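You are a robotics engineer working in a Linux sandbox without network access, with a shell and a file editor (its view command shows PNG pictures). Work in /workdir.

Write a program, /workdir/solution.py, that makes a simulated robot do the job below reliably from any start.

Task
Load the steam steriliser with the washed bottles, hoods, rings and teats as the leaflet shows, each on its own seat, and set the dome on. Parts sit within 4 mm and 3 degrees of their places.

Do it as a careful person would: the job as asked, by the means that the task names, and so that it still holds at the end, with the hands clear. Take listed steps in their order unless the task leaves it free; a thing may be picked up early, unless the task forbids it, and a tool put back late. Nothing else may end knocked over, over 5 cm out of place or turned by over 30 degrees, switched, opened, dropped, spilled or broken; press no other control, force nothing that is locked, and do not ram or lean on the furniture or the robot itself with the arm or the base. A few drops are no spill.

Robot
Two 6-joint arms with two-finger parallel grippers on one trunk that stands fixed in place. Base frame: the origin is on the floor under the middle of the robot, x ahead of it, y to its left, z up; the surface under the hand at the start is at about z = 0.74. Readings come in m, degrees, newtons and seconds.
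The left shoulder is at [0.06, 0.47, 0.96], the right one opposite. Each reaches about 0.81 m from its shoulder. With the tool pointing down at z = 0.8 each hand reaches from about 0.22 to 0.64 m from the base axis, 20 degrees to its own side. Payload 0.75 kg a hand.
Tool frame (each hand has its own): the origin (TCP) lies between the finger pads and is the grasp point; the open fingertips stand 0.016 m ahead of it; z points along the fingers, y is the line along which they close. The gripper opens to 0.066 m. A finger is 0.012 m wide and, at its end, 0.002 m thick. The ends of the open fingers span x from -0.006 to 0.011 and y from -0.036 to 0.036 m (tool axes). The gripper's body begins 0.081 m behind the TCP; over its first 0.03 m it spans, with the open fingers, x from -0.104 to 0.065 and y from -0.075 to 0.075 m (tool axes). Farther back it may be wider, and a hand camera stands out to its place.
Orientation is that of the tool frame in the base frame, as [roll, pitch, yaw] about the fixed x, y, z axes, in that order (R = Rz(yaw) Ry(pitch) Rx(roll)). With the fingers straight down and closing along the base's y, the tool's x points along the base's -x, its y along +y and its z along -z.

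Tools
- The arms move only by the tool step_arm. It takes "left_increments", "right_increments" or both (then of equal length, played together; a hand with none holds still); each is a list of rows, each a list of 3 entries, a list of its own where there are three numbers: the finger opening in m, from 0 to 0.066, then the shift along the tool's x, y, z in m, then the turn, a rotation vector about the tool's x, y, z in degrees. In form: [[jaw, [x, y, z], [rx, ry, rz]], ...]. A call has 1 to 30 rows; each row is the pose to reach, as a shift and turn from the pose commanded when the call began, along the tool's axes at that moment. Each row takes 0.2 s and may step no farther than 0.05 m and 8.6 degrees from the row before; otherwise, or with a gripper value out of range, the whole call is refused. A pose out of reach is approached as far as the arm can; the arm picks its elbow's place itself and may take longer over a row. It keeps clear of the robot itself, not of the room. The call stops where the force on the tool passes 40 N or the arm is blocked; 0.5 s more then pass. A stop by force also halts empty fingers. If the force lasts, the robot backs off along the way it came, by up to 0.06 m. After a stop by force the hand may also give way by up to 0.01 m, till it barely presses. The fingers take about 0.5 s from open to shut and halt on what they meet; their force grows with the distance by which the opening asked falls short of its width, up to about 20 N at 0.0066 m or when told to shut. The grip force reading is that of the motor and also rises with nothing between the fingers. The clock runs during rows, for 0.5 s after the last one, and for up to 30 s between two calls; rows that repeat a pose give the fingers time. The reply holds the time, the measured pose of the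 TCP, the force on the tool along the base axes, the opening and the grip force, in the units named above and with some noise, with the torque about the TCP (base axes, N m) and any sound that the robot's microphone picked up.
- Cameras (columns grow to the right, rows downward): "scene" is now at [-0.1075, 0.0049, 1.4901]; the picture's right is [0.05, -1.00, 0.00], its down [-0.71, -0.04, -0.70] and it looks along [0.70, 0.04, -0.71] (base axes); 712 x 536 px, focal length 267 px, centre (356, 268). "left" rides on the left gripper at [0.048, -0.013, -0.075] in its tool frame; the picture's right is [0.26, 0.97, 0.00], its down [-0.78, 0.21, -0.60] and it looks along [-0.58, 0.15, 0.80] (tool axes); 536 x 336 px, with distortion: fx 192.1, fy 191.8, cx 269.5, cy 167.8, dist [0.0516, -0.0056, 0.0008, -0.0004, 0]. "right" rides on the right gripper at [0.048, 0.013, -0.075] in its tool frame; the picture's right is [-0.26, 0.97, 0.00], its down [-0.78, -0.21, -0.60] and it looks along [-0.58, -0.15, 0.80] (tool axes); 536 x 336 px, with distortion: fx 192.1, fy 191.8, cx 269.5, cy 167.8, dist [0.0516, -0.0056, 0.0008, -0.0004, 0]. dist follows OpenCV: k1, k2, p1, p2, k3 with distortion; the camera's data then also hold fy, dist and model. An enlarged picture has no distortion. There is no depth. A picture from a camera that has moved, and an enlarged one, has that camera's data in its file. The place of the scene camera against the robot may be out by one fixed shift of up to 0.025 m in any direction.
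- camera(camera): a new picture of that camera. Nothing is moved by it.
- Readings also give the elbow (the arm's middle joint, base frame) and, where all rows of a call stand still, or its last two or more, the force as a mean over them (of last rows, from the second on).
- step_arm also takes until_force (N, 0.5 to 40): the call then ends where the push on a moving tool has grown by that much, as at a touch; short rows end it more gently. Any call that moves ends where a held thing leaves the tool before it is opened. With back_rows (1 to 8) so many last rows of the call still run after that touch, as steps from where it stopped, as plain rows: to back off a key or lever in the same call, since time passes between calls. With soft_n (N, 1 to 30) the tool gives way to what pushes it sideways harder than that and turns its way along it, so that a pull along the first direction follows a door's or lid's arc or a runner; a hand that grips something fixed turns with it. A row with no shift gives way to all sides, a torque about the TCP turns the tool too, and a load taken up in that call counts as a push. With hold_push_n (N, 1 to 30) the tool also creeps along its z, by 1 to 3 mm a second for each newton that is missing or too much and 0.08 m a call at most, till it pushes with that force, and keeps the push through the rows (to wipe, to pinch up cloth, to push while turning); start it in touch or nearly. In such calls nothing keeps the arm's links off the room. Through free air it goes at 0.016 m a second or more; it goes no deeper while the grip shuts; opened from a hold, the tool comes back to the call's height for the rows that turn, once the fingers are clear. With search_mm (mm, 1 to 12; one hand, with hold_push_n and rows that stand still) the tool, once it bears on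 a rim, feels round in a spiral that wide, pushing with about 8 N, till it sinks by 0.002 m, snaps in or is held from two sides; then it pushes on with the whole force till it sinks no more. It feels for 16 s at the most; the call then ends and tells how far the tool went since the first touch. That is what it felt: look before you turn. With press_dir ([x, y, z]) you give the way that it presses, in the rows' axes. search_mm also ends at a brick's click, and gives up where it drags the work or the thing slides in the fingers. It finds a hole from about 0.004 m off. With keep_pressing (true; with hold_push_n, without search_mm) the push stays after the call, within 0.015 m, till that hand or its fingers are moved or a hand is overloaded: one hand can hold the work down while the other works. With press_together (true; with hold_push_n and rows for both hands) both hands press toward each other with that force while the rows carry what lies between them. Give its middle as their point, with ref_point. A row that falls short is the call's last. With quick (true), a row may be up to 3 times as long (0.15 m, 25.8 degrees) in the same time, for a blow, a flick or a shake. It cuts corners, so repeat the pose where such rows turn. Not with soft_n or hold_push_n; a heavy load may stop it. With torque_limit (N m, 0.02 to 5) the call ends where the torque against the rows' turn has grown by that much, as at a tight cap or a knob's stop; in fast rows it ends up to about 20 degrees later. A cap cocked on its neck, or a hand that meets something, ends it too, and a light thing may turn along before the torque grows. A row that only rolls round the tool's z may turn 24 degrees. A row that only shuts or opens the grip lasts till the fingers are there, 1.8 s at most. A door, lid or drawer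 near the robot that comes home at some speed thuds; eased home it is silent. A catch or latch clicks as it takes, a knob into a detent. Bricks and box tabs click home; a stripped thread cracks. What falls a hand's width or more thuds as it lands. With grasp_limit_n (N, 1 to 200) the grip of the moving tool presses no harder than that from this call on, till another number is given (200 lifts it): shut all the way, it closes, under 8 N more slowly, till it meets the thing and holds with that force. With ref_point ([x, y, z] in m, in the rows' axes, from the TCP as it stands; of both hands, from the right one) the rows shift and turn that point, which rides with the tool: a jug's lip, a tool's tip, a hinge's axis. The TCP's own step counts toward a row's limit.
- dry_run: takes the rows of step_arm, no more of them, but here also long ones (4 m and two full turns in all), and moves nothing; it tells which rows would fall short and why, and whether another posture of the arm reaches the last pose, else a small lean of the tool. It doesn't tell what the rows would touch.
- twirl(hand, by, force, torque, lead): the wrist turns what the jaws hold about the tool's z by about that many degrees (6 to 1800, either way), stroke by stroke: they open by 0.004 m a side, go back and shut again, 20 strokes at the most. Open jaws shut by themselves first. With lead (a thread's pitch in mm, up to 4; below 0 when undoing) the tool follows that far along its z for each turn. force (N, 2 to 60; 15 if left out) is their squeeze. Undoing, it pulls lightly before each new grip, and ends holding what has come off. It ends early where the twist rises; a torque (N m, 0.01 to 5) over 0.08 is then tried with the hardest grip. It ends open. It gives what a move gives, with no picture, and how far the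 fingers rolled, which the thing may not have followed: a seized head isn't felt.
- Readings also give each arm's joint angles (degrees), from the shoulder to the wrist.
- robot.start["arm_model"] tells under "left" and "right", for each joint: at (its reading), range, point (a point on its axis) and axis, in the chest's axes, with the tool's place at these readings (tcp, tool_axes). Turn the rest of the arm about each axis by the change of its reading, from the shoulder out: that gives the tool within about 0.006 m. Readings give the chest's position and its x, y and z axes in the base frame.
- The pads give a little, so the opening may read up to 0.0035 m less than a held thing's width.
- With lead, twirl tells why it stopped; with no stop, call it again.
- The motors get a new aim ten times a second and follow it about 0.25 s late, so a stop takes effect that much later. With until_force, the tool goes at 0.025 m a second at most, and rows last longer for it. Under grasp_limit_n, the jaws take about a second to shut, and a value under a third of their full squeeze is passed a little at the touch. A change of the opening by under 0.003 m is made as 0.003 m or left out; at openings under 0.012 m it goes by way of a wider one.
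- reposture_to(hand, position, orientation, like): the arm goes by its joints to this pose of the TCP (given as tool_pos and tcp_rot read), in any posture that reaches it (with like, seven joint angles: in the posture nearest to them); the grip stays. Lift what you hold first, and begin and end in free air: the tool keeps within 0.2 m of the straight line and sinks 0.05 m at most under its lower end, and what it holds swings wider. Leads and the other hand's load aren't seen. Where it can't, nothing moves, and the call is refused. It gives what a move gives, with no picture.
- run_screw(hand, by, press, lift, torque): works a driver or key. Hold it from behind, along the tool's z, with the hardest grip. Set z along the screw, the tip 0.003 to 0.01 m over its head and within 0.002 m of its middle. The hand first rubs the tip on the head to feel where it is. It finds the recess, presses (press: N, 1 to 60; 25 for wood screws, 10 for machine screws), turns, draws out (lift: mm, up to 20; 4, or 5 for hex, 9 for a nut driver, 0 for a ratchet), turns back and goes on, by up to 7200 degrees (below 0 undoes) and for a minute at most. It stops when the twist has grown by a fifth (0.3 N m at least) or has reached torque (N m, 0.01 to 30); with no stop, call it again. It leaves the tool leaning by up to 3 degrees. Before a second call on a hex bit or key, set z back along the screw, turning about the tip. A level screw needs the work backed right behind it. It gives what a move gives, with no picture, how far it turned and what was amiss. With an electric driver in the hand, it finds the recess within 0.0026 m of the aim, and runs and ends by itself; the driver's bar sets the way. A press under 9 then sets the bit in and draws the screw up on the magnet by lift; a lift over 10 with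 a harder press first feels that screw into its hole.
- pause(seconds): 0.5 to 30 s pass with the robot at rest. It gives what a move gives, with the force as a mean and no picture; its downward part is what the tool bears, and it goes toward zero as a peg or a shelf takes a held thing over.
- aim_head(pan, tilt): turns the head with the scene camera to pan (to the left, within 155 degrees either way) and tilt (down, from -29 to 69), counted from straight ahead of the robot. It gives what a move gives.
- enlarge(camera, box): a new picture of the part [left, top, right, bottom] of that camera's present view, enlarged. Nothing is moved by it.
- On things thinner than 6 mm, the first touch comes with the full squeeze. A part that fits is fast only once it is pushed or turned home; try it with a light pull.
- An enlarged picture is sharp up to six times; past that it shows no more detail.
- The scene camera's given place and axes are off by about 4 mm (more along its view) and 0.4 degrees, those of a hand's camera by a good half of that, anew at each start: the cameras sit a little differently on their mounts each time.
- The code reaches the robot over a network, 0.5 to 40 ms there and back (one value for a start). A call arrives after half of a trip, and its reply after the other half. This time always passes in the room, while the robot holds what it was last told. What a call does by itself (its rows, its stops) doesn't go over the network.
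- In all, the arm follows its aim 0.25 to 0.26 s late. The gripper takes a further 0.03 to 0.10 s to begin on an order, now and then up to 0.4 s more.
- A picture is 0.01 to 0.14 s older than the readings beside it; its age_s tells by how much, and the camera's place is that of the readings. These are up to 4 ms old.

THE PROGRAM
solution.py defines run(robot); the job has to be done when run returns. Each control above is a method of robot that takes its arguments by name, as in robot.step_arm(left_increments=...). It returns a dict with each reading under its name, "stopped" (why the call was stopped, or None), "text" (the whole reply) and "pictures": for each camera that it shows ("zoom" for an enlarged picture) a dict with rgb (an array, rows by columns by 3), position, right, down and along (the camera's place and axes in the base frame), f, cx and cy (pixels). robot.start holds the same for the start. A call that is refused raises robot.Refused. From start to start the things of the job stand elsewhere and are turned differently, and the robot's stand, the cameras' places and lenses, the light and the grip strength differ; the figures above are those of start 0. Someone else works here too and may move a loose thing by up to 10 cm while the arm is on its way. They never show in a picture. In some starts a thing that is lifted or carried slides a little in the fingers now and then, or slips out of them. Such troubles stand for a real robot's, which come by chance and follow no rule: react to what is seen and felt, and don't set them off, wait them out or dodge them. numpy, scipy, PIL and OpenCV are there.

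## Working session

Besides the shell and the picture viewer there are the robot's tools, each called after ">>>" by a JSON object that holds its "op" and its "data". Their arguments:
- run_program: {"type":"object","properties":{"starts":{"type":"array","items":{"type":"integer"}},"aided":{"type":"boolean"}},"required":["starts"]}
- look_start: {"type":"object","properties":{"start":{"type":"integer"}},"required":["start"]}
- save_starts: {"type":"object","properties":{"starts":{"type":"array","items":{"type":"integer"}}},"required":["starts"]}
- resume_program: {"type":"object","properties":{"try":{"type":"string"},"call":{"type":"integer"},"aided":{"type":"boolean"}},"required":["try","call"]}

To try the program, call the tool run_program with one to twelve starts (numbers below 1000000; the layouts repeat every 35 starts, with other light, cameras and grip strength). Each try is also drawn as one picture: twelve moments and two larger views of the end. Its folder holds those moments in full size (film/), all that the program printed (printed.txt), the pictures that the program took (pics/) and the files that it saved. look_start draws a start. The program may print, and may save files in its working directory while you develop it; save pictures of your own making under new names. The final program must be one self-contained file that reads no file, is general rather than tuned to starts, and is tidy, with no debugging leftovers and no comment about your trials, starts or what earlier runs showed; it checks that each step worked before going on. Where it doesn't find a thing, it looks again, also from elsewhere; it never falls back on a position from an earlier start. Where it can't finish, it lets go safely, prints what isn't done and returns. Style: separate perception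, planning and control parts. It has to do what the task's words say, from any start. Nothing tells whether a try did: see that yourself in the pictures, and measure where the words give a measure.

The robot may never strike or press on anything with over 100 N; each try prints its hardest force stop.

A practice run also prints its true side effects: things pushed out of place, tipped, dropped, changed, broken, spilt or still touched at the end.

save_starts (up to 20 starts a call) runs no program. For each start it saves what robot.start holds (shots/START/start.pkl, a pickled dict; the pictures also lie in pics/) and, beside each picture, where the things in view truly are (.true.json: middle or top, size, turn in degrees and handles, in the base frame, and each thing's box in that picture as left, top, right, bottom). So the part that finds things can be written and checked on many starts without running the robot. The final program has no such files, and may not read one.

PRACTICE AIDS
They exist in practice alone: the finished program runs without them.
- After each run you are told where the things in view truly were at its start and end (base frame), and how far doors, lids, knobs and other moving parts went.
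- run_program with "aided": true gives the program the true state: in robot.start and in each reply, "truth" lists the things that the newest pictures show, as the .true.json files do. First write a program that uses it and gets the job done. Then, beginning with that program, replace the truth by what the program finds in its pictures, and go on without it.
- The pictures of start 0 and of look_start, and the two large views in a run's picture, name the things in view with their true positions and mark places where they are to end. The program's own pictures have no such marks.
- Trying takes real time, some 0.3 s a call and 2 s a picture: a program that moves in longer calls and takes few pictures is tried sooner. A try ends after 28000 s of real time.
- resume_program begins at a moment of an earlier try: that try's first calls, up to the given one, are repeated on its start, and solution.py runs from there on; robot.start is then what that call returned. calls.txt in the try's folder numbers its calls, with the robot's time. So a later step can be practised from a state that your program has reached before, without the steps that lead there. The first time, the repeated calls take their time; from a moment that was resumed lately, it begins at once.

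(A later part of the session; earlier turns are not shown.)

```bash
cd /workdir && cat src/40_seeing.py
```

```text
# =====================================================================================
# Perception: what the cameras tell about the room and the hands
# =====================================================================================

WORKSPACE = (0.15, -0.52, 0.80, 0.72)       # x0, y0, x1, y1 of the table top that is searched
ENLARGEMENT = 4
GAZES = [(0, 50), (15, 42), (-15, 42)]      # pans and tilts of the head that are tried if the steriliser is not seen


def turns_of(kind):
    """The turns from which fits must start to find a thing that is turned anyhow."""
    return range(-kind.period // 2, max(kind.period // 2, 1), 15)


def standing_doubt(thing, shift):
    """How a thing at rest may be off."""
    askew = tilt_of(thing.place) > 2
    return doubt(shift, 2 if askew else 0.8, 3 * askew, 0.7 * shift if thing.kind.period or askew else 0)


def grip_doubt(thing, slide):
    """How a held thing may be off, in the tool's axes: it slides and turns most readily between the pads."""
    sideways, twist = (0.7 + 0.1 * slide) * MM, 0.8 + 0.4 * slide
    twists = about(PAD - thing.local[:3, 3], np.diag([slide * MM, sideways, slide * MM, twist, 1.5 * slide, twist]))
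    return block_diag(twists, 0.03) if thing.kind.handling.soft else twists


class Eyes:
    """Keeps the room, and the hands' calibrations, in step with the pictures."""

    def __init__(self, robot, arms, room):
        self.robot, self.arms, self.room = robot, arms, room
        self.overview = robot.start["pictures"]["scene"]
        self.scene_camera = Frame(camera_pose(self.overview))
        self.levelled = False
        self.gazes, self.dice = itertools.cycle(GAZES), np.random.default_rng(0)
        self.strays, self.rechecked = set(), set()
        for arm in arms:
            self.see_mount(arm, Picture(robot.start["pictures"][arm.side], arm.camera))

    @staticmethod
    def see_mount(arm, picture):
        """Find how a camera sits on its hand, from the first picture that shows both fingertips clearly."""
        if not arm.mount_known and arm.held is None:
            fingers = Thing(None, np.eye(4), arm.tool, fingertip_shape(arm.opening))
            unknowns = np.kron(np.eye(2), arm.camera.local[:3, :3]) @ doubt(1.3, 2.6, 0.15, 0.15)
            fit = locate(arm.camera, unknowns, [picture], [fingers], [])
            if support(fit) > 0.85:
                arm.camera.local, arm.mount_known = fit.local, True

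    def turn_head(self):
        correction = self.scene_camera.local @ inverse(camera_pose(self.overview))
        pan, tilt = next(self.gazes)
        self.robot.aim_head(pan=pan, tilt=tilt)
        self.overview = self.robot.camera(camera="scene")["pictures"]["scene"]
        self.scene_camera.local = correction @ camera_pose(self.overview)

    def scene_picture(self, points):
        """Enlarged scene pictures round the points, joined into one, with the arms left out."""
        whole = Picture(self.overview, self.scene_camera)
        pixels = np.clip(whole.project(apply(inverse(self.scene_camera.place), points)), 0, whole.size)
        tile = whole.size // ENLARGEMENT
        counts = np.clip(np.ceil(np.ptp(pixels, axis=0) / tile), 1, ENLARGEMENT).astype(int)
        corner = np.clip((pixels.min(0) + pixels.max(0) - counts * tile) / 2, 0, whole.size - counts * tile).astype(int)
        tiles = [[self.robot.enlarge(camera="scene", box=[int(edge) for edge in (*start, *(start + tile))])["pictures"]["zoom"]
                  for start in (corner + tile * [column, row] for column in range(counts[0]))] for row in range(counts[1])]
        joined = np.vstack([np.hstack([data["rgb"] for data in row]) for row in tiles])
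        picture = Picture({**tiles[0][0], "rgb": joined}, self.scene_camera)
        ball = 45 * MM * np.r_[np.eye(3), -np.eye(3)]
        for arm in self.arms:
            for prism in hand_prisms(arm.side, arm.opening):
                picture.cover(apply(arm.tool.place, prism.reshape(-1, 3)))
            joints = arm.chain.links(arm.joints)[[1, 2, 4], :3, 3]
            for one, other in zip(joints, joints[1:]):
                picture.cover(np.r_[one + ball, other + ball])
        return picture

    def close_up(self, thing):
        return self.scene_picture([apply(thing.place, thing.shape.middle)])

    def hand_picture(self, arm):
        data = self.robot.camera(camera=arm.side)["pictures"][arm.side]
        picture = Picture(data, arm.camera)
        self.see_mount(arm, picture)
        for prism in finger_prisms(arm.opening):
            picture.cover(apply(arm.tool.place, prism.reshape(-1, 3)))
        return picture

    def orient(self, arm, picture, landmarks):
        """Find where the hand truly is from things whose places are known; tells whether that worked."""
        unknowns = arm.calibration.doubt(arm.joints)
        starts = [None, *self.dice.normal(size=(12 if arm.calibration.lost else 0, 6))]
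        fit = max((locate(arm.tool, unknowns, [picture], landmarks, self.room, start) for start in starts),
                  key=lambda fit: support(fit) - 0.005 * norm(fit.change) ** 2)
        trusted = support(fit) > 0.45 and sum(fit.found.values()) >= 25 and norm(fit.change) < 7
        if trusted:
            arm.calibration.learn(arm.joints, fit)
            arm.set_reading(arm.reading)
        return trusted

    def note_strays(self, arm, picture):
        """Note the loose things near a hand that its picture should show and does not; each counts once."""
        for thing in filter(self.room.is_loose, set(self.room) - self.rechecked - {arm.held}):
            if norm(thing.position - arm.tool.position) < 0.25:
                outline = Outline(picture, thing, self.room)
                if len(outline) >= 20 and np.mean(outline.match(4)[1] > 0.4) < 0.2:
                    self.strays.add(thing)

    def look(self, arm, unsure=None):
        """Take a hand picture and orient the hand by all that stands still, but for one thing."""
        picture = self.hand_picture(arm)
        if self.orient(arm, picture, [thing for thing in self.room if thing not in (unsure, arm.held)]):
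            self.note_strays(arm, picture)
        return picture

    def fit(self, thing, unknowns, *pictures):
        """Fit a thing, as one body with what is seen to ride on it."""
        riders = [rider for rider in self.room.riders(thing) if rider.kind.count > 1 and not self.room.is_covered(rider)]
        return locate(thing, unknowns, pictures, [thing, *riders], self.room)

    def refit(self, thing, picture, unknowns):
        """Correct a thing's place from a picture; tells whether it was seen."""
        fit = self.fit(thing, unknowns, picture)
        seen = support(fit) > 0.4 and norm(fit.change) < 5
        if seen:
            thing.local = fit.local
        return seen

    def see_in_hand(self, arm, picture):
        """Correct the place of a held thing: near where it was gripped, unless the picture clearly shows that it slid."""
        thing = arm.held
        thing.local = arm.grip
        firm, slid = (self.fit(thing, grip_doubt(thing, slide), picture) for slide in (0.7, 6))
        fit = slid if support(slid) > support(firm) + 0.15 or norm(firm.change) > 3.5 else firm
        seen = support(fit) > 0.4
        if seen:
            thing.local = fit.local
        if thing.kind is DOME:      # its rim hangs too far below the hand's own camera
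            seen = self.refit(thing, self.close_up(thing), about(PAD - thing.local[:3, 3], doubt(0.3, 0.3, 2, 2)))
        if fit is slid or thing.kind is DOME:
            arm.grip = thing.local
        return seen

    def see_at_rest(self, thing, *pictures):
        """The fit of a thing that rests on something: level, unless the pictures clearly show it askew."""
        yaw = 2 if thing.kind.period or tilt_of(thing.place) > 45 else 0
        wide = doubt(4, 4, 6, yaw) if thing.kind.handling else doubt(4, yaw=yaw)
        level, askew = (self.fit(thing, unknowns, *pictures) for unknowns in (doubt(1.5, 0.7, 0.5, yaw), wide))
        leaning = miss(askew.local, thing.local)[2] > 4 * askew.spread[3:5].max()
        return askew if support(askew) > support(level) + (0.05 if leaning else 0.17) else level

    def confirm(self, thing, picture):
        """Follow a shift of a thing; False where the picture has a free view of its place and does not show it."""
        fit = self.see_at_rest(thing, picture)
        if support(fit) > 0.6 and fit.expected[thing] >= 30:
            thing.local = fit.local
            self.room.settle(thing)
        return fit.expected[thing] < 20 or support(fit) > (0.25 if self.room.is_seated(thing) else 0.45)

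    def missing(self, kind):
        return kind.count - len(self.room.of_kind(kind))

    def try_places(self, thing, picture, places, unknowns):
        """Move a thing to that one of the places where it fits the picture best; tells how well it fits."""
        fits = []
        for thing.local in places:
            fits.append(locate(thing, unknowns, [picture], self.room.stack(thing), self.room))
        best = max(fits, key=support)
        thing.local = best.local
        return support(best)

    def catch_up(self, carrier, picture):
        """If a carrier has gone, move it, with all that rides on it, to where the picture shows it best."""
        home = carrier.local
        if self.try_places(carrier, picture, [home], doubt(1.5, yaw=2)) < 0.65:
            spots = [home, *(place for _, place in scan(picture, carrier.kind, WORKSPACE, TABLE)[:4])]
            places = [upright(spot[:3, 3], bearing(home[:3, 0]) + turn) for spot in spots for turn in turns_of(carrier.kind)]
            self.try_places(carrier, picture, [home, *places], doubt(3, yaw=5))

    def take_in(self, kind, picture, places, unknowns, least=0.55):
        """Add a thing if it fits the picture well at one of the places."""
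        thing = Thing(kind, None)
        if self.try_places(thing, picture, places, unknowns) > least:
            self.room.append(thing)
            self.room.settle(thing)

    def unexplained(self, picture):
        """A copy of a picture, tied to where it was taken, that leaves out the edges of the known small things."""
        rest = copy.copy(picture)
        rest.camera, rest.covered = Frame(picture.camera.place), picture.covered.copy()
        for thing in [thing for thing in self.room if thing.kind.count > 1]:
            for pixel in np.rint(Outline(picture, thing, self.room).pixels).astype(int).tolist():
                cv2.circle(rest.covered, pixel, 4, 1, -1)
        return rest

    def find(self, kind, picture):
        """Add the missing things of a kind that the picture shows upright, on free ground or on their seats."""
        if not self.missing(kind):
            return
        picture, unknowns = self.unexplained(picture), doubt(3, 0 if self.levelled else 12, 0, 5 if kind.period else 0)
        for _, place in scan(picture, kind, WORKSPACE, TABLE + 2 * MM)[:4 * self.missing(kind) + 8]:
            spot = self.room.ground(place[:3, 3])
            if self.missing(kind) and not self.room.is_taken(spot, kind.radius):
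                self.take_in(kind, picture, [upright(spot, yaw) for yaw in turns_of(kind)], unknowns)
        for seat, _ in self.room.free_seats(kind):
            if self.missing(kind):
                self.take_in(kind, picture, [seat], unknowns / 2)

    def fit_fallen(self, kind, places, *pictures):
        """The best fit of a thing that may lie anyhow near one of the places."""
        def fit_from(place):
            thing = Thing(kind, place)
            return locate(thing, about(place[:3, :3] @ kind.shape.middle, doubt(5, 5, 10, 10)), pictures, [thing], self.room)

        return max(map(fit_from, places), key=credit)

    def suspect(self, kind, picture):
        """What looks in the picture like a fallen thing of this kind, on the ground or among its seats; or None."""
        levels = [(WORKSPACE, TABLE + 2 * MM)]
        for seat, carrier in self.room.seats(kind)[:1]:
            levels.append((np.r_[carrier.position[:2] - 0.12, carrier.position[:2] + 0.12], seat[2, 3] + 4 * MM))
        peaks = [peak for rotation, (region, level) in itertools.product(leanings(kind), levels)
                 for peak in scan(picture, kind, region, resting(kind, rotation, level * UP)[2, 3], rotation, 1.5)[:3]]
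        places = [place for _, place in sorted(peaks, key=lambda peak: -peak[0])[:24]]
        fit = places and self.fit_fallen(kind, places, picture)
        return Thing(kind, fit.local) if fit and credit(fit) > 0.3 else None

    def bear_out(self, suspect, far, near):
        """Give a suspect the pose that fits both pictures best; drop it unless the near one shows it, too."""
        self.room.remove(suspect)
        near, middle = self.unexplained(near), suspect.shape.middle
        places = [pose(apply(suspect.place, middle) - rotation @ middle, rotation) for rotation in leanings(suspect.kind)]
        fit = self.fit_fallen(suspect.kind, [suspect.place, *places], far, near)
        if credit(fit) > 0.45 and credit(self.fit_fallen(suspect.kind, [fit.local], near)) > 0.3:
            self.room.append(Thing(suspect.kind, fit.local))
            self.room.settle(self.room[-1])

    def find_tray(self, picture):
        peaks = [peak for yaw in range(-40, 41, 8) for peak in scan(picture, TRAY, WORKSPACE, TABLE, rot([0, 0, yaw]), 4)]
        if peaks:
            self.take_in(TRAY, picture, [max(peaks, key=lambda peak: peak[0])[1]], doubt(8, yaw=4), 0.35)

    def level_scene_camera(self, steriliser, picture):
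        """Move the scene camera's frame so that the steriliser stands upright on the table."""
        self.refit(steriliser, picture, doubt(12, 12, 0.5, 2))
        standing = upright([*steriliser.position[:2], TABLE], bearing(steriliser.place[:3, 0]))
        self.scene_camera.local = standing @ inverse(steriliser.place) @ self.scene_camera.local
        steriliser.local, self.levelled = standing, True

    def survey(self):
        """Take, and tell, a picture of the whole table: forget the things that have gone, and find those that are missing."""
        x0, y0, x1, y1 = WORKSPACE
        picture = self.scene_picture([(x, y, z) for x in (x0, x1) for y in (y0, y1) for z in (TABLE, TABLE + 0.1)])
        self.strays, self.rechecked = set(), self.rechecked | self.strays
        for steriliser in self.room.of_kind(STERILISER):
            self.catch_up(steriliser, picture)
        held = [arm.held for arm in self.arms]
        for thing in [thing for thing in self.room if thing not in held]:
            if not (self.room.is_covered(thing) or self.confirm(thing, picture)):
                self.room.remove(thing)
        self.find(STERILISER, picture)
        if self.missing(STERILISER):
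            self.turn_head()
            raise Setback("the steriliser is not to be seen")
        if not self.levelled:
            self.level_scene_camera(self.room[0], picture)
        if self.missing(TRAY):
            self.find_tray(picture)
        for kind in (DOME, RACK, RING, TEAT, BOTTLE, HOOD):
            self.find(kind, picture)
        return picture
```

```bash
cd /workdir && cat src/50_planning.py
```

```text
# =====================================================================================
# Planning: what goes where, in which grip, by which way
# =====================================================================================

# start and goal are poses of the thing, each turned so that the tool is at `pose @ grip`.
Move = namedtuple("Move", "cost arm thing grip start goal")
TILTS = (0, 10, 20, 30, 37, 44, 50, 56, 59)     # of the hand against the thing's axis, if it stands
TOPPLED_TILTS = [side * tilt for tilt in (37, 44, 50, 56, 59, 75, 90, 105, 120, 135, 150) for side in (1, -1)]
BENDS = (0.0, 0.08, 0.16)       # how far the middle of a route may be drawn in, where a straight one is out of reach
SLACKS = (9 * MM, 2 * MM)       # the reach that a move keeps in reserve: ample if it can, else the least that will do
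FINGER_PLAY = 6 * MM
TRAVEL_MARGIN = 9 * MM
LOOKOUTS = [(0.25, 0.25), (0.3, 0.1), (0.42, 0.25), (0.42, 0.45), (0.25, 0.45)]      # for the left hand; mirrored for the right
# What must be kept clear of, as pillars (x, y, radius, top): the table, and the robot's own stand.
SURROUNDINGS = [(0, 0, 9, TABLE), (DECK_EDGE - DECK_RADIUS, 0, DECK_RADIUS + 5 * MM, DECK_TOP + 15 * MM),
                (0.06, 0.47, 0.1, 0.99), (0.06, -0.47, 0.1, 0.99)]
HOVER = 8 * MM              # the height at which a thing is drawn out from under the deck
TABLE_IN_FRONT = 0.22       # from the middle of the steriliser, or of the tray, to the table's near edge
BEHIND_STERILISER = np.array([1.21, 0, 1, 1.02])       # the room left for the leaflet, counted from the steriliser's axis


def grip_of(kind, tilt):
    """The tool's pose in the frame of the thing that it holds."""
    axes = tool_axes(0, tilt)
    return pose(kind.handling.height * MM * UP - axes @ (PAD - kind.handling.depth * MM * UP), axes)


def open_width(kind):
    return min(WIDE_OPEN, kind.handling.width * MM + 2 * FINGER_PLAY)


def lift_off(kind):
    """How far (mm) a thing is raised before it is seen to be in the hand; its route takes it on from there."""
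    return min(kind.handling.lift, 55)


def pillars_of(thing):
    x, y, z0, z1, radius = thing.kind.bulk.T
    foot, head = apply(thing.place, np.c_[x, y, z0]), apply(thing.place, np.c_[x, y, z1])
    top = np.maximum(foot[:, 2], head[:, 2]) + radius * norm(thing.place[:2, 2])
    return np.c_[(foot + head)[:, :2] / 2, radius + np.linalg.norm((head - foot)[:, :2], axis=1) / 2, top]


def loaded_hand_points(arm, load, grip):
    return np.r_[hand_points(arm.side, open_width(load.kind)), apply(inverse(grip), bulk_points(load.kind))]


def offsets(points, pillars, within):
    """For the pillars and points that come within a distance: which points, how far beside, and how far above."""
    low, high = points.min(0), points.max(0)
    outside = np.linalg.norm(pillars[:, :2] - np.clip(pillars[:, :2], low[:2], high[:2]), axis=1) - pillars[:, 2]
    x, y, radius, top = pillars[(outside < within) & (low[2] - pillars[:, 3] < within)].T[:, :, None]
    near = points[:, 2] < top.max(initial=0) + within
    return near, np.hypot(points[near, 0] - x, points[near, 1] - y) - radius, points[near, 2] - top


def clearances(points, padding, pillars, within=30 * MM):
    """The least distance of the padded points from each pillar that is near."""
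    near, beside, above = offsets(points, pillars, within)
    gaps = np.where(np.minimum(beside, above) > 0, np.hypot(beside, above), np.maximum(beside, above))
    return np.r_[(gaps - padding[near]).min(1, initial=within), within]


def lift_needed(points, pillars, margin):
    """How far the points must rise to clear the pillars by a margin."""
    _, beside, above = offsets(points, pillars, margin)
    return (margin - above[beside < margin]).max(initial=0.0)


def sweep(arm, start, end, bend):
    """Poses from a start to an end, bent toward the shoulder, and turning that way round in which the wrist can follow."""
    middle = between(start, end, 0.5)
    aside = [wrap(tool_yaw(place) - bearing(place[:3, 3] - arm.chain.shoulder)) for place in (start, middle, end)]
    if abs(wrap(aside[1] - (aside[0] + aside[2]) / 2)) > 90:
        middle = twisted(middle, np.r_[0, 0, 0, 0, 0, 180])
    middle[:3, 3] -= polar(bend, bearing(middle[:3, 3] - arm.chain.shoulder))
    poses = []
    for one, other in ((start, middle), (middle, end)):
        count = 1 + int(norm(difference(other, one) / [0.015, 0.015, 1, 8, 8, 8]))
        poses += [between(one, other, share) for share in np.arange(count) / count]
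    return poses + [end]


def arch(least):
    """Heights that rise once and sink once, and are nowhere below the least height there or next to there."""
    least = np.max([least, np.r_[least[1:], 0], np.r_[0, least[:-1]]], 0)
    return np.minimum(np.maximum.accumulate(least), np.maximum.accumulate(least[::-1])[::-1])


def raised_in_reach(arm, place, height):
    """A pose raised toward a height, as far as the arm reaches with ease."""
    higher = (at_height(place, step) for step in np.arange(height, place[2, 3], -10 * MM)[::-1])
    return [place, *itertools.takewhile(lambda step: arm.reaches(step, 9 * MM), higher)][-1]


class Planner:
    """Chooses moves and routes for the room as it is known."""

    def __init__(self, arms, room):
        self.arms, self.room = arms, room

    def pillars(self, *without, leeway=0.0):
        """All that must be kept clear of, with each thing widened by the leeway."""
        leaflet = [BEHIND_STERILISER + [*thing.position[:2], 0, 0] for thing in self.room.of_kind(STERILISER)]
        things = [pillars_of(thing) + [0, 0, leeway, 0] for thing in self.room if thing not in without]
        return np.vstack([SURROUNDINGS, *leaflet, *things])

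    def next_seat(self, kind):
        """The free seat, with its carrier, that is farthest from the left arm, which has to reach over the nearer ones."""
        return max(self.room.free_seats(kind), key=lambda seat: norm(seat[0][:3, 3] - self.arms[0].chain.shoulder))

    def stances(self, arm, thing, place, grip, lift, slack):
        """The best few ways (cost, the place turned about the thing's axis) to hold a thing there, and lifted, in this grip.

        The fingers have to close nearly level, so that they can come straight down on either side of it.
        """
        hand, pillars = hand_points(arm.side, open_width(thing.kind)), self.pillars(thing)
        padding = np.interp(hand[:, 2], [-80 * MM, 10 * MM], [4 * MM, 0])
        ahead = bearing(place[:3, 3] - arm.chain.shoulder)
        options = []
        for angle in range(0, 360, thing.kind.period or 5):
            turned = place @ upright([0, 0, 0], angle)
            ends = [turned @ grip, raised(turned @ grip, (lift + 10) * MM)]
            aside, tilt = abs(wrap(tool_yaw(ends[0]) - ahead)), 180 - tilt_of(ends[0])
            stretch = max(arm.chain.stretch(end) for end in ends)
            if aside < 130 and tilt < 65 and stretch < 0.63 and abs(ends[0][2, 1]) < 0.26:
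                gaps = clearances(apply(ends[0], hand), padding, pillars)
                if gaps.min() > 0:
                    cost = (4 * np.exp(-gaps / (4 * MM)).sum() + 0.3 * (aside / 90) ** 2 + 0.2 * ((tilt - 15) / 30) ** 2
                            + math.exp((stretch - 0.595) / 0.015))
                    options.append((cost, turned, ends))
        reachable = (option[:2] for option in sorted(options, key=lambda option: option[0])
                     if all(arm.reaches(end, slack) for end in option[2]))
        return list(itertools.islice(reachable, 3))

    def turned_for_grip(self, arm, goal):
        """The goal of the held thing, turned anew for the way in which it now sits in the hand; None if there is no way."""
        thing, grip = arm.held, inverse(arm.held.local)
        return next((turned for slack in SLACKS
                     for _, turned in self.stances(arm, thing, goal, grip, thing.kind.handling.lift, slack)
                     if self.has_route(arm, arm.tool.place, turned, thing, grip, slack)), None)

    def moves(self, arm, starts, goal, slack):
        """The ways for an arm to bring one of several like things, {thing: its pose}, to the goal."""
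        kind = next(iter(starts)).kind
        tilts = TOPPLED_TILTS if max(map(tilt_of, [*starts.values(), goal])) > 45 else TILTS
        for grip in (grip_of(kind, tilt) for tilt in tilts if abs(tilt) <= kind.handling.flattest):
            for thing, place in starts.items():
                gives = self.stances(arm, thing, goal, grip, kind.handling.lift, slack)
                takes = self.stances(arm, thing, place, grip, lift_off(kind), slack) if gives else []
                for (take_cost, start), (give_cost, end) in itertools.product(takes, gives):
                    turn = norm(difference(end, start)[3:]) / 90
                    yield Move(take_cost + give_cost + turn * (1.0 if kind.period else 0.1), arm, thing, grip, start, end)

    def has_route(self, arm, tool, goal, thing, grip, slack):
        return self.route(arm, tool, goal @ grip, TRAVEL_MARGIN + 6 * MM, thing, grip, slack / 3)[1]

    def direct_move(self, arms, starts, goal, slack):
        """The best move for which there is a whole route, or None."""
        moves = sorted((move for arm in arms for move in self.moves(arm, starts, goal, slack)), key=lambda move: move.cost)
        return next((move for move in moves[:60]
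                     if self.has_route(move.arm, move.start @ move.grip, move.goal, move.thing, move.grip, slack)), None)

    def room_at(self, thing, places):
        """For each of the poses, how far a thing there would be from whatever stands nearest."""
        others, body = np.array([row for row in self.pillars(thing) if row[3] > TABLE + 5 * MM]), bulk_points(thing.kind)
        return [clearances(apply(place, body) * [1, 1, 0], np.zeros(len(body)), others, 60 * MM).min() for place in places]

    def free_spots(self, thing, inset, span):
        """Spots, each with the room round the thing there: in from the table's edge, and in a span left of the steriliser."""
        base = self.room.of_kind(STERILISER)[0].position
        edge = max(other.position[0] for other in self.room if other.kind.handling is None) - TABLE_IN_FRONT
        spots = [self.room.ground(np.array([edge + inset + x, base[1] + y, TABLE]))
                 for x in np.arange(0, 0.23, 0.015) for y in np.arange(*span, 0.015)]
        return [(spot, gap) for spot, gap in zip(spots, self.room_at(thing, map(pose, spots))) if gap > 15 * MM]

    def handovers(self, thing, taker):
        """Poses on the bare table, right of the steriliser, at which a thing has room; near to an arm and turned to suit it."""
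        shoulder = taker.chain.shoulder
        for inset in (0.105, 0.075):
            spots = sorted((spot for spot, _ in self.free_spots(thing, inset, (-0.38, -0.1))), key=lambda s: norm(s - shoulder))
            for spot, turn in itertools.product(spots[:9:3], (0, 15, -15) if thing.kind.period else (0,)):
                yield upright(spot, bearing(spot - shoulder) + turn)

    def clearings(self, thing):
        """Spots, well apart, at which a thing has room; the roomy and the near ones first."""
        spots, chosen = self.free_spots(thing, 0.075, (-0.3, 0.45)), []
        for spot, _ in sorted(spots, key=lambda entry: norm(entry[0] - thing.position) - 4 * entry[1]):
            if all(norm(spot - other) > 0.07 for other in chosen):
                chosen.append(spot)
        return chosen[:8]

    def stopovers(self, thing, goal, slack):
        """Poses in which a thing can be set down on its way to the goal, each with the arms that may bring it there.

        A fallen thing is stood up in a clearing, or first laid there anew; any thing may be handed on to the other arm.
        """
        def goes_on(arms, start, end):
            return self.direct_move(arms, {thing: start}, end, slack) is not None

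        if self.room.has_fallen(thing):
            stands, lying = [pose(spot) for spot in self.clearings(thing)], thing.kind.handling.lying
            stands = [stand for stand in stands if goes_on(self.arms, stand, goal)]
            yield from ((self.arms, stand) for stand in stands)
            for stand, way in itertools.product(stands, range(0, 360, 45) if lying else ()):
                on_side = resting(thing.kind, rot(polar(lying, way)), stand[:3, 3])
                if self.room_at(thing, [on_side])[0] > 8 * MM and goes_on(self.arms, on_side, stand):
                    yield self.arms, on_side
        for giver, taker in itertools.permutations(self.arms):
            yield from (([giver], spot) for spot in self.handovers(thing, taker) if goes_on([taker], spot, goal))

    def next_move(self, things, goal):
        """The move that seats one of the things or takes it to a stopover; fallen ones go first, as they may be in the way."""
        groups = [[thing] for thing in things if self.room.has_fallen(thing)]
        groups.append(list(itertools.filterfalse(self.room.has_fallen, things)))
        for group, slack in itertools.product(filter(None, groups), SLACKS):
            detours = (self.direct_move(arms, {thing: thing.place}, stopover, slack)
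                       for thing in group for arms, stopover in self.stopovers(thing, goal, slack))
            move = self.direct_move(self.arms, {thing: thing.place for thing in group}, goal, slack)
            move = move or next(filter(None, detours), None)
            if move:
                return move
        return None

    def way_out(self, arm):
        """The level shift that draws a thing just gripped from under the deck, if it may reach under that."""
        thing, hovering = arm.held, raised(arm.tool.place, HOVER)
        body, pillars = loaded_hand_points(arm, thing, inverse(thing.local)), self.pillars(*self.room.stack(thing))
        depth = max(DECK_EDGE + 30 * MM + thing.kind.radius - thing.position[0], 0)

        def merit(shift):
            gaps = clearances(apply(shift @ hovering, body), np.zeros(len(body)), pillars, 0.75 * HOVER)
            return arm.reaches(shift @ hovering), gaps.min()

        return max((pose([depth, slope * depth, 0]) for slope in (0, -0.5, 0.5, -1, 1, -2, 2)), key=merit)

    def viewpoint(self, move):
        """A pose of the tool, short of the thing, from which its camera sees it well."""
        take, kind = move.start @ move.grip, move.thing.kind
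        level = upright(apply(move.start, kind.handling.height * MM * UP) - kind.handling.height * MM * UP, tool_yaw(take))
        short = level @ pose([-50 * MM, 0, 40 * MM])
        steep = short @ grip_of(kind, min(20, 180 - tilt_of(take)))
        return steep if move.arm.reaches(raised(steep, 40 * MM), 3 * MM) else short @ inverse(level) @ take

    def inspection(self, thing):
        """The arm that is nearest to a thing, and a pose from which its camera sees it."""
        arm = min(self.arms, key=lambda arm: norm(thing.position - arm.chain.shoulder))
        middle = apply(thing.place, thing.shape.middle)
        ahead = bearing(middle - arm.chain.shoulder)
        return arm, pose(middle + polar(-50 * MM, ahead, 60 * MM), tool_axes(ahead, 15))

    @staticmethod
    def lookouts(arm, kind):
        """Poses from which a hand's camera looks over its side of the table, well above any thing of this kind."""
        side, height = np.sign(arm.chain.shoulder[1]), TABLE + max(kind.bulk[:, 3].max(), 0.09) + 0.05
        spots = [np.array([x, y * side, height]) for x, y in LOOKOUTS]
        return [pose(spot, tool_axes(bearing(spot - arm.chain.shoulder), 0)) for spot in spots]

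    def route(self, arm, start, end, margin, load=None, grip=None, slack=0.0, leeway=0.0):
        """Poses of the tool that lead up from the start and across to the lowest clear pose over the end.

        Where the arm reaches higher, they are raised until they stay clear of things that are moved by the leeway.
        If no way is in reach, the straight one is cut where the reach ends; the second result tells whether it is whole.
        """
        body = hand_points(arm.side, arm.jaw) if load is None else loaded_hand_points(arm, load, grip)

        def clear_heights(across, play):
            pillars = self.pillars(*(self.room.stack(load) if load else ()), leeway=play)
            return np.array([place[2, 3] + lift_needed(apply(place, body), pillars, margin) for place in across])

        def way(bend):
            across = sweep(arm, start, end, bend)
            least = clear_heights(across, 0)
            for i, place in enumerate(across):
                while least[i] < 1.2 and arm.chain.cramped(arm.joints_for(at_height(place, least[i])), 6):
                    least[i] += 10 * MM
            path = list(map(at_height, across, arch(least)))
            if leeway:
                path = [raised_in_reach(arm, place, height) for place, height in zip(path, arch(clear_heights(across, leeway)))]
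            path = path[:1] + list(itertools.takewhile(lambda place: arm.reaches(place, slack), path[1:]))
            return path, len(path) == len(across)

        return next((found for found in map(way, BENDS) if found[1]), None) or way(0)
```

```bash
cd /workdir && cat src/60_control.py src/70_job.py
```

```text
# =====================================================================================
# Control
# =====================================================================================

class Setback(Exception):
    """A step did not go as planned; the job goes on after a new look at the room."""


FAST, SLOW = (22 * MM, 6.0), (10 * MM, 3.0)      # the longest shift and turn of a row


def eased(length):
    """How far along a way of so many full rows each row ends, with a gentle start and finish."""
    count = math.ceil(length + min(2 * length, 3))
    speeds = np.minimum(np.minimum(np.arange(1, count + 1), np.arange(count, 0, -1)), 4)
    return length * np.cumsum(speeds) / speeds.sum()


class Arm:
    """One arm. `tool` is the best estimate of where its hand truly is, and all goals are true poses."""

    STILL = 0.04            # a joint with less than this to go keeps its command
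    BEARING_FORCE = 11.0    # N; an upward force beyond the joints' friction: the hand, or its load, bears on something

    def __init__(self, robot, side):
        self.robot, self.side = robot, side
        self.chain = Chain(side, robot.start)
        self.calibration, self.friction = Calibration(self.chain), Friction()
        self.tool = Frame(np.eye(4))
        # What it holds, where that stood, and its pose in the hand: at first, and since it last slid.
        self.held = self.taken_from = self.first_grip = self.grip = None
        self.read(robot.start)
        self.command, self.jaw = self.reading, WIDE_OPEN
        self.camera = Frame(inverse(self.reading) @ camera_pose(robot.start["pictures"][side]), self.tool)
        self.mount_known = False

    def read(self, reply):
        angles = np.radians(reply[self.side + "_tcp_rot"])
        self.opening, self.bears = reply[self.side + "_opening"], reply[self.side + "_wrist_force"][2] > self.BEARING_FORCE
        if self.held and self.held.kind.handling.soft:
            self.held.squash = (self.opening / MM + 0.45) / self.held.kind.handling.width
        self.set_reading(pose(reply[self.side + "_tool_pos"], Rotation.from_euler("xyz", angles).as_matrix()))

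    def set_reading(self, reading):
        self.reading, self.joints = reading, self.chain.joints(reading)
        self.tool.local = twisted(reading, self.calibration.error(self.joints))

    def forget_calibration(self):
        self.calibration = Calibration(self.chain)
        self.set_reading(self.reading)

    def reading_for(self, goal):
        """What the motors read when the hand truly has this pose."""
        reading = goal
        for _ in range(3):
            reading = twisted(goal, -self.calibration.error(self.chain.joints(reading)))
        return reading

    def joints_for(self, goal):
        return self.chain.joints(self.reading_for(goal))

    def reaches(self, goal, slack=0.0):
        reading = self.reading_for(goal)
        joints = self.chain.joints(reading)
        spare = np.ptp(self.chain.limits, axis=1) / 2 - np.abs(joints - self.chain.limits.mean(1))
        return (0.147 + slack < self.chain.stretch(reading) < 0.602 - slack and not self.chain.cramped(joints, slack / MM)
                and spare.min() > 2 + 0.25 * slack / MM)

    def uncertainty(self, goal):
        """Standard deviation of where the hand would truly be at this goal."""
        return float(np.linalg.norm(self.calibration.doubt(self.chain.joints(goal))[:3], 2))

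    def follow(self, path, pace=SLOW):
        """Go through the poses in straight lines, leading each joint by its friction."""
        path = [self.tool.place, *path]
        steps = [difference(end, start) for start, end in zip(path, path[1:])]
        rows = np.cumsum([0] + [max(norm(step[:3]) / pace[0], norm(step[3:]) / pace[1], 1e-6) for step in steps])
        first, anchor, aim, ways = self.joints, self.joints.copy(), self.chain.joints(self.command), np.zeros(6)
        commands = []
        for progress in np.interp(eased(rows[-1]), rows, np.arange(len(path))):
            leg = min(int(progress), len(steps) - 1)
            joints = self.joints_for(twisted(path[leg], steps[leg] * (progress - leg)))
            moving = np.abs(joints - anchor) > self.STILL
            ways[moving], anchor[moving] = np.sign(joints - anchor)[moving], joints[moving]
            lag = self.friction.lag(self.chain.loads(self.chain.links(joints)), ways)
            aim = np.where(ways != 0, joints - lag, aim)
            commands.append(self.chain.links(aim)[-1])
        self.send(commands + commands[-1:])
        self.friction.learn(self.chain.loads(self.chain.links(self.joints)), ways, self.joints - aim, norm(self.joints - first))

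    def send(self, commands, **options):
        poses = [self.command]
        for command in commands:
            step = difference(command, poses[-1])
            count = math.ceil(max(norm(step[:3]) / 0.049, norm(step[3:]) / 8.4, 1))
            poses += [between(poses[-1], command, (i + 1) / count) for i in range(count)]
        for chunk in np.array_split(np.array(poses[1:]), math.ceil((len(poses) - 1) / 30)):
            steps = inverse(self.command) @ chunk
            rows = [[self.jaw, step[:3, 3].tolist(), rot_vector(step[:3, :3]).tolist()] for step in steps]
            try:
                reply = self.robot.step_arm(**{self.side + "_increments": rows}, **options)
            except self.robot.Refused as refusal:
                raise Setback(f"a move of the {self.side} arm was refused: {refusal}") from refusal
            self.read(reply)
            self.command = chunk[-1]
            if reply["stopped"]:
                self.command = self.reading
                raise Setback(f"the {self.side} arm was stopped: {reply['stopped']}")

    def bring(self, frame, goal, tolerances, tries=4):
        """Move a frame that rides on the hand to a goal, and correct until the motors read it there or it is held up."""
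        for _ in range(tries):
            self.follow([goal @ inverse(frame.place) @ self.tool.place])
            if self.bears or np.all(miss(frame.place, goal) < tolerances):
                break

    def set_jaw(self, opening, **options):
        self.jaw = float(opening)
        self.send([self.command] * 3, **options)

    def feels(self, kind):
        """Whether the shut fingers stand as far apart as they would on such a thing."""
        return -9 < self.opening / MM - kind.handling.width < 5

    def grasp(self, thing):
        self.set_jaw(0, grasp_limit_n=thing.kind.handling.squeeze)
        if not self.feels(thing.kind):
            self.set_jaw(open_width(thing.kind))
            raise Setback(f"the fingers missed the {thing.kind.name}")
        self.held, self.taken_from = thing, thing.place
        thing.attach(self.tool)
        off_centre = apply(thing.local, apply(inverse(thing.local), PAD) * UP)[1]
        self.first_grip = self.grip = thing.local = pose([0, -off_centre, 0]) @ thing.local

    def release(self):
        thing, self.held = self.held, None
        thing.attach(None)
        thing.squash = 1.0
        self.set_jaw(open_width(thing.kind))
# =====================================================================================
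# The job
# =====================================================================================

PARKED = {"left": pose([0.25, 0.55, 1.1], DOWN), "right": pose([0.25, -0.5, 1.1], DOWN)}
LEEWAY = 0.1        # how far someone else may move a thing while a hand is on its way
MOST_IDLE_ROUNDS = 8


def has_slid(local, planned):
    """Whether a thing sits in the hand so differently that the hand's way has to be planned again."""
    step = difference(inverse(local), inverse(planned))
    return norm(step[:3]) > 5 * MM or norm(step[3:]) > 5


class Job:
    def __init__(self, robot):
        self.room = Room()
        self.arms = [Arm(robot, side) for side in SIDES]
        self.eyes = Eyes(robot, self.arms, self.room)
        self.planner = Planner(self.arms, self.room)

    def travel(self, arm, goal, leeway=0.0):
        """Go by a clear way to a pose over the goal; tells whether the reach allowed that."""
        margin = TRAVEL_MARGIN + 2 * max(arm.uncertainty(arm.tool.place), arm.uncertainty(goal))
        for sink in (0, max(arm.tool.position[2] - goal[2, 3], 0)):
            path, whole = self.planner.route(arm, raised(arm.tool.place, -sink), goal, margin,
                                             arm.held, arm.held and inverse(arm.held.local), leeway=leeway)
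            if whole:
                break
        arm.follow(path, FAST)
        return whole

    def park(self, arm):
        if miss(arm.tool.place, PARKED[arm.side])[0] > 50:
            self.travel(arm, PARKED[arm.side], LEEWAY)

    def make_way(self, arm):
        for other in self.arms:
            if other is not arm:
                self.park(other)

    def look_round(self, arm, unsure):
        """Take a hand picture; an empty hand, which is to go down among loose things, stops if one of them has gone."""
        picture = self.eyes.look(arm, unsure)
        if self.eyes.strays and not arm.held:
            raise Setback("a loose thing is not seen where it was, and may be in the way")
        return picture

    def approach(self, arm, goal, unsure=None):
        """Come to hover over the goal, with looks on the way until the hand's place is sure.

        A thing that may have been moved serves as a landmark only where the others are not enough.
        """
        for attempt in range(6):
            arrived = self.travel(arm, goal)
            picture = self.look_round(arm, unsure if attempt < 2 else None)
            if arrived and arm.uncertainty(goal) < 3 * MM:
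                return picture
        if not arm.held:
            arm.forget_calibration()
        raise Setback(f"the {arm.side} hand could not get its bearings")

    def take_bearings(self, arm, kind):
        """Look from one place after another until it is known where the hand truly is."""
        for lookout in self.planner.lookouts(arm, kind):
            if arm.calibration.lost:
                self.travel(arm, lookout, LEEWAY)
                self.eyes.look(arm)

    def rehearse(self, move):
        """Get the hand's bearings at the goal while it is empty, as a wide load will block its camera's view."""
        goal = move.goal @ move.grip
        if move.thing.kind.count == 1 and move.arm.uncertainty(goal) > 1.6 * MM:
            self.approach(move.arm, goal @ pose([0, 0, -60 * MM]))
            self.approach(move.arm, goal)

    def pick(self, move):
        arm, thing = move.arm, move.thing

        def sight(picture, shift):
            if not self.eyes.refit(thing, picture, standing_doubt(thing, shift)):
                raise Setback(f"the {thing.kind.name} is not where it was")

        self.room.relabel(thing, move.start)
        viewpoint = self.planner.viewpoint(move)
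        self.travel(arm, viewpoint, LEEWAY)
        self.look_round(arm, thing)
        sight(self.approach(arm, viewpoint, thing), 3)
        self.approach(arm, thing.place @ move.grip, thing)
        above = max(arm.tool.position[2] - (thing.place @ move.grip)[2, 3], 0)
        arm.bring(arm.tool, raised(thing.place @ move.grip, above), [2, 5, 2, 2])
        arm.bring(arm.tool, thing.place @ move.grip, [1.5, 1.5, 1.5, 2])
        sight(self.eyes.look(arm, thing), 1.5)
        if np.any(miss(arm.tool.place, thing.place @ move.grip) > [1.3, 1.5, 1.5, 2]):
            arm.bring(arm.tool, thing.place @ move.grip, [1.3, 1.5, 1.5, 2])
        arm.grasp(thing)
        self.lift(arm)

    def lift(self, arm):
        """Raise the thing just gripped, by way of a place that is open to above."""
        start, way_out = arm.tool.place, self.planner.way_out(arm)
        arm.taken_from = way_out @ arm.taken_from
        hovering = raised(start, HOVER)
        arm.follow([hovering, way_out @ hovering, way_out @ raised(start, (lift_off(arm.held.kind) + 5) * MM)])
        self.check_grip(arm, self.eyes.look(arm))

    def check_grip(self, arm, picture):
        if not (arm.feels(arm.held.kind) and self.eyes.see_in_hand(arm, picture)):
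            raise Setback(f"the {arm.held.kind.name} is not seen in the hand")

    def line_up(self, arm, goal, sideways):
        """Bring the held thing to a pose, and correct until the pictures show it there; tells whether it got there."""
        tolerances = np.array([sideways, 1.5, 1.2, 2])
        for _ in range(4):
            arm.bring(arm.held, goal, tolerances * 0.7)
            before = arm.held.place
            self.check_grip(arm, self.eyes.look(arm))
            _, rise, tipping, _ = miss(arm.held.place, before)
            if rise > 5 or tipping > 6:     # it has caught on something, or slid far
                return False
            if arm.bears or np.all(miss(arm.held.place, goal) < tolerances):
                break
        return np.all(miss(arm.held.place, goal) < 2 * tolerances)

    def lower(self, arm, goal):
        """Bring the held thing down to its goal by stages; tells whether it got there."""
        arm.bring(arm.held, at_height(goal, arm.held.position[2]), [2, 5, 2, 2])
        stages = arm.held.kind.handling.stages
        return all(self.line_up(arm, raised(goal, height * MM), sideways) for height, sideways in stages)

    def kept_up(self, move, carrier):
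        """The move, with its goal following what a new look shows of the seat's carrier."""
        goal = inverse(carrier.place) @ move.goal
        if not self.eyes.confirm(carrier, self.eyes.close_up(carrier)):
            self.eyes.survey()      # the way back must not be planned round its old place
            raise Setback(f"the {carrier.kind.name} is not where it was")
        return move._replace(goal=carrier.place @ goal)

    def come_over(self, move, carrier):
        """Take the held thing well over its goal; tells the move as it stands after looks at the carrier before and after."""
        move = self.kept_up(move, carrier)
        self.travel(move.arm, move.goal @ move.grip, LEEWAY)
        return self.kept_up(move, carrier)

    def carry(self, move):
        """Bring the held thing to its goal, which is turned and approached anew whenever it has slid; tells that goal."""
        arm, grip, goal = move.arm, inverse(move.grip), move.goal
        for _ in range(4):
            if has_slid(arm.held.local, grip):
                grip, goal = arm.held.local, self.planner.turned_for_grip(arm, goal)
                if goal is None:
                    break
            self.check_grip(arm, self.approach(arm, goal @ inverse(arm.held.local)))
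            if not has_slid(arm.held.local, grip) and self.lower(arm, goal):
                return goal
        raise Setback(f"the {arm.held.kind.name} does not go to its place in this grip")

    def put(self, arm, goal):
        """Let go of the held thing, and see that it stays at its goal."""
        thing = arm.held
        arm.release()
        thing.local = goal
        pictures = [self.eyes.look(arm, thing)] + ([self.eyes.close_up(thing)] if thing.kind is DOME else [])
        fit = self.eyes.see_at_rest(thing, *pictures)
        if support(fit) > 0.35:
            thing.local = fit.local
        self.room.settle(thing)
        self.travel(arm, arm.tool.place)
        if not (support(fit) > 0.35 and thing.sits_on(goal)):
            raise Setback(f"the {thing.kind.name} is not seen to sit where it was put")

    def put_back(self, arm):
        """Set the held thing down where it was taken from, without relying on the cameras.

        If it has tipped so far that the hand cannot hold it upright there, the ground turns it back in the fingers.
        """
        place = self.planner.turned_for_grip(arm, arm.taken_from)
        goal = arm.taken_from @ inverse(arm.first_grip) if place is None else place @ inverse(arm.held.local)
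        try:
            self.travel(arm, goal, LEEWAY)
            arm.bring(arm.tool, at_height(goal, arm.tool.position[2]), [2, 5, 2, 2])
            arm.bring(arm.tool, raised(goal, 1.5 * MM), [2, 1.5, 2, 2], tries=2)
        finally:
            arm.release()

    def stand_back(self):
        """Put back what the hands hold, and take them out of the way."""
        for arm in self.arms:
            if arm.held and arm.feels(arm.held.kind):
                self.put_back(arm)
            elif arm.held:
                self.room.remove(arm.held)
                arm.release()
            self.park(arm)

    def inspect(self, kind, picture):
        """If a picture seems to show a fallen thing, take a close look at it."""
        picture = self.eyes.unexplained(picture)
        suspect = self.eyes.suspect(kind, picture) if self.eyes.missing(kind) else None
        if suspect:
            self.room.append(suspect)
            arm, viewpoint = self.planner.inspection(suspect)
            self.make_way(arm)
            self.take_bearings(arm, kind)
            self.travel(arm, viewpoint, LEEWAY)
            self.eyes.look(arm, suspect)
            self.travel(arm, viewpoint)
            self.eyes.bear_out(suspect, picture, self.eyes.look(arm, suspect))

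    def search(self, kind, overview):
        """Look for missing things, standing or fallen: in the overview, and then with the hands' cameras."""
        self.inspect(kind, overview)
        for arm in self.arms:
            for lookout in self.planner.lookouts(arm, kind):
                if self.eyes.missing(kind):
                    self.make_way(arm)
                    self.travel(arm, lookout, LEEWAY)
                    picture = self.eyes.look(arm)
                    self.eyes.find(kind, picture)
                    self.inspect(kind, picture)

    def do_step(self, kind):
        """Seat all things of one kind; each takes one move, or more by way of stopovers."""
        for _ in range(3 * kind.count):
            if not self.room.free_seats(kind):
                return
            if not self.room.loose(kind):
                raise Setback(f"a {kind.name} is not to be found")
            seat, carrier = self.planner.next_seat(kind)
            move = self.planner.next_move(self.room.loose(kind), seat)
            if move is None:
                for arm in self.arms:       # the reach is known better once the hands have their bearings
                    self.make_way(arm)
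                    self.take_bearings(arm, kind)
                raise Setback(f"there is no way to bring a {kind.name} to its seat")
            self.make_way(move.arm)
            move.arm.jaw = open_width(kind)
            self.take_bearings(move.arm, kind)
            self.rehearse(move)
            self.pick(move)
            self.put(move.arm, self.carry(self.come_over(move, carrier)))

    def run(self):
        """Work through the leaflet, with a new look after each step or setback; give up after many rounds without headway."""
        idle_rounds, least_left = 0, math.inf
        while idle_rounds < MOST_IDLE_ROUNDS:
            try:
                self.stand_back()
                overview = self.eyes.survey()
                if not self.room.undone():
                    print("The steriliser is loaded and its dome is on.")
                    return
                kind, _ = self.room.undone()[0]
                self.search(kind, overview)
                self.do_step(kind)
            except Setback as setback:
                print(f"Setback: {setback}.")
            left = sum(count for _, count in self.room.undone())
            idle_rounds, least_left = 0 if left < least_left else idle_rounds + 1, min(left, least_left)
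        with contextlib.suppress(Setback):
            self.stand_back()
        print("Not done:", ", ".join(f"{count} x {kind.name}" for kind, count in self.room.undone()))


def run(robot):
    Job(robot).run()
```

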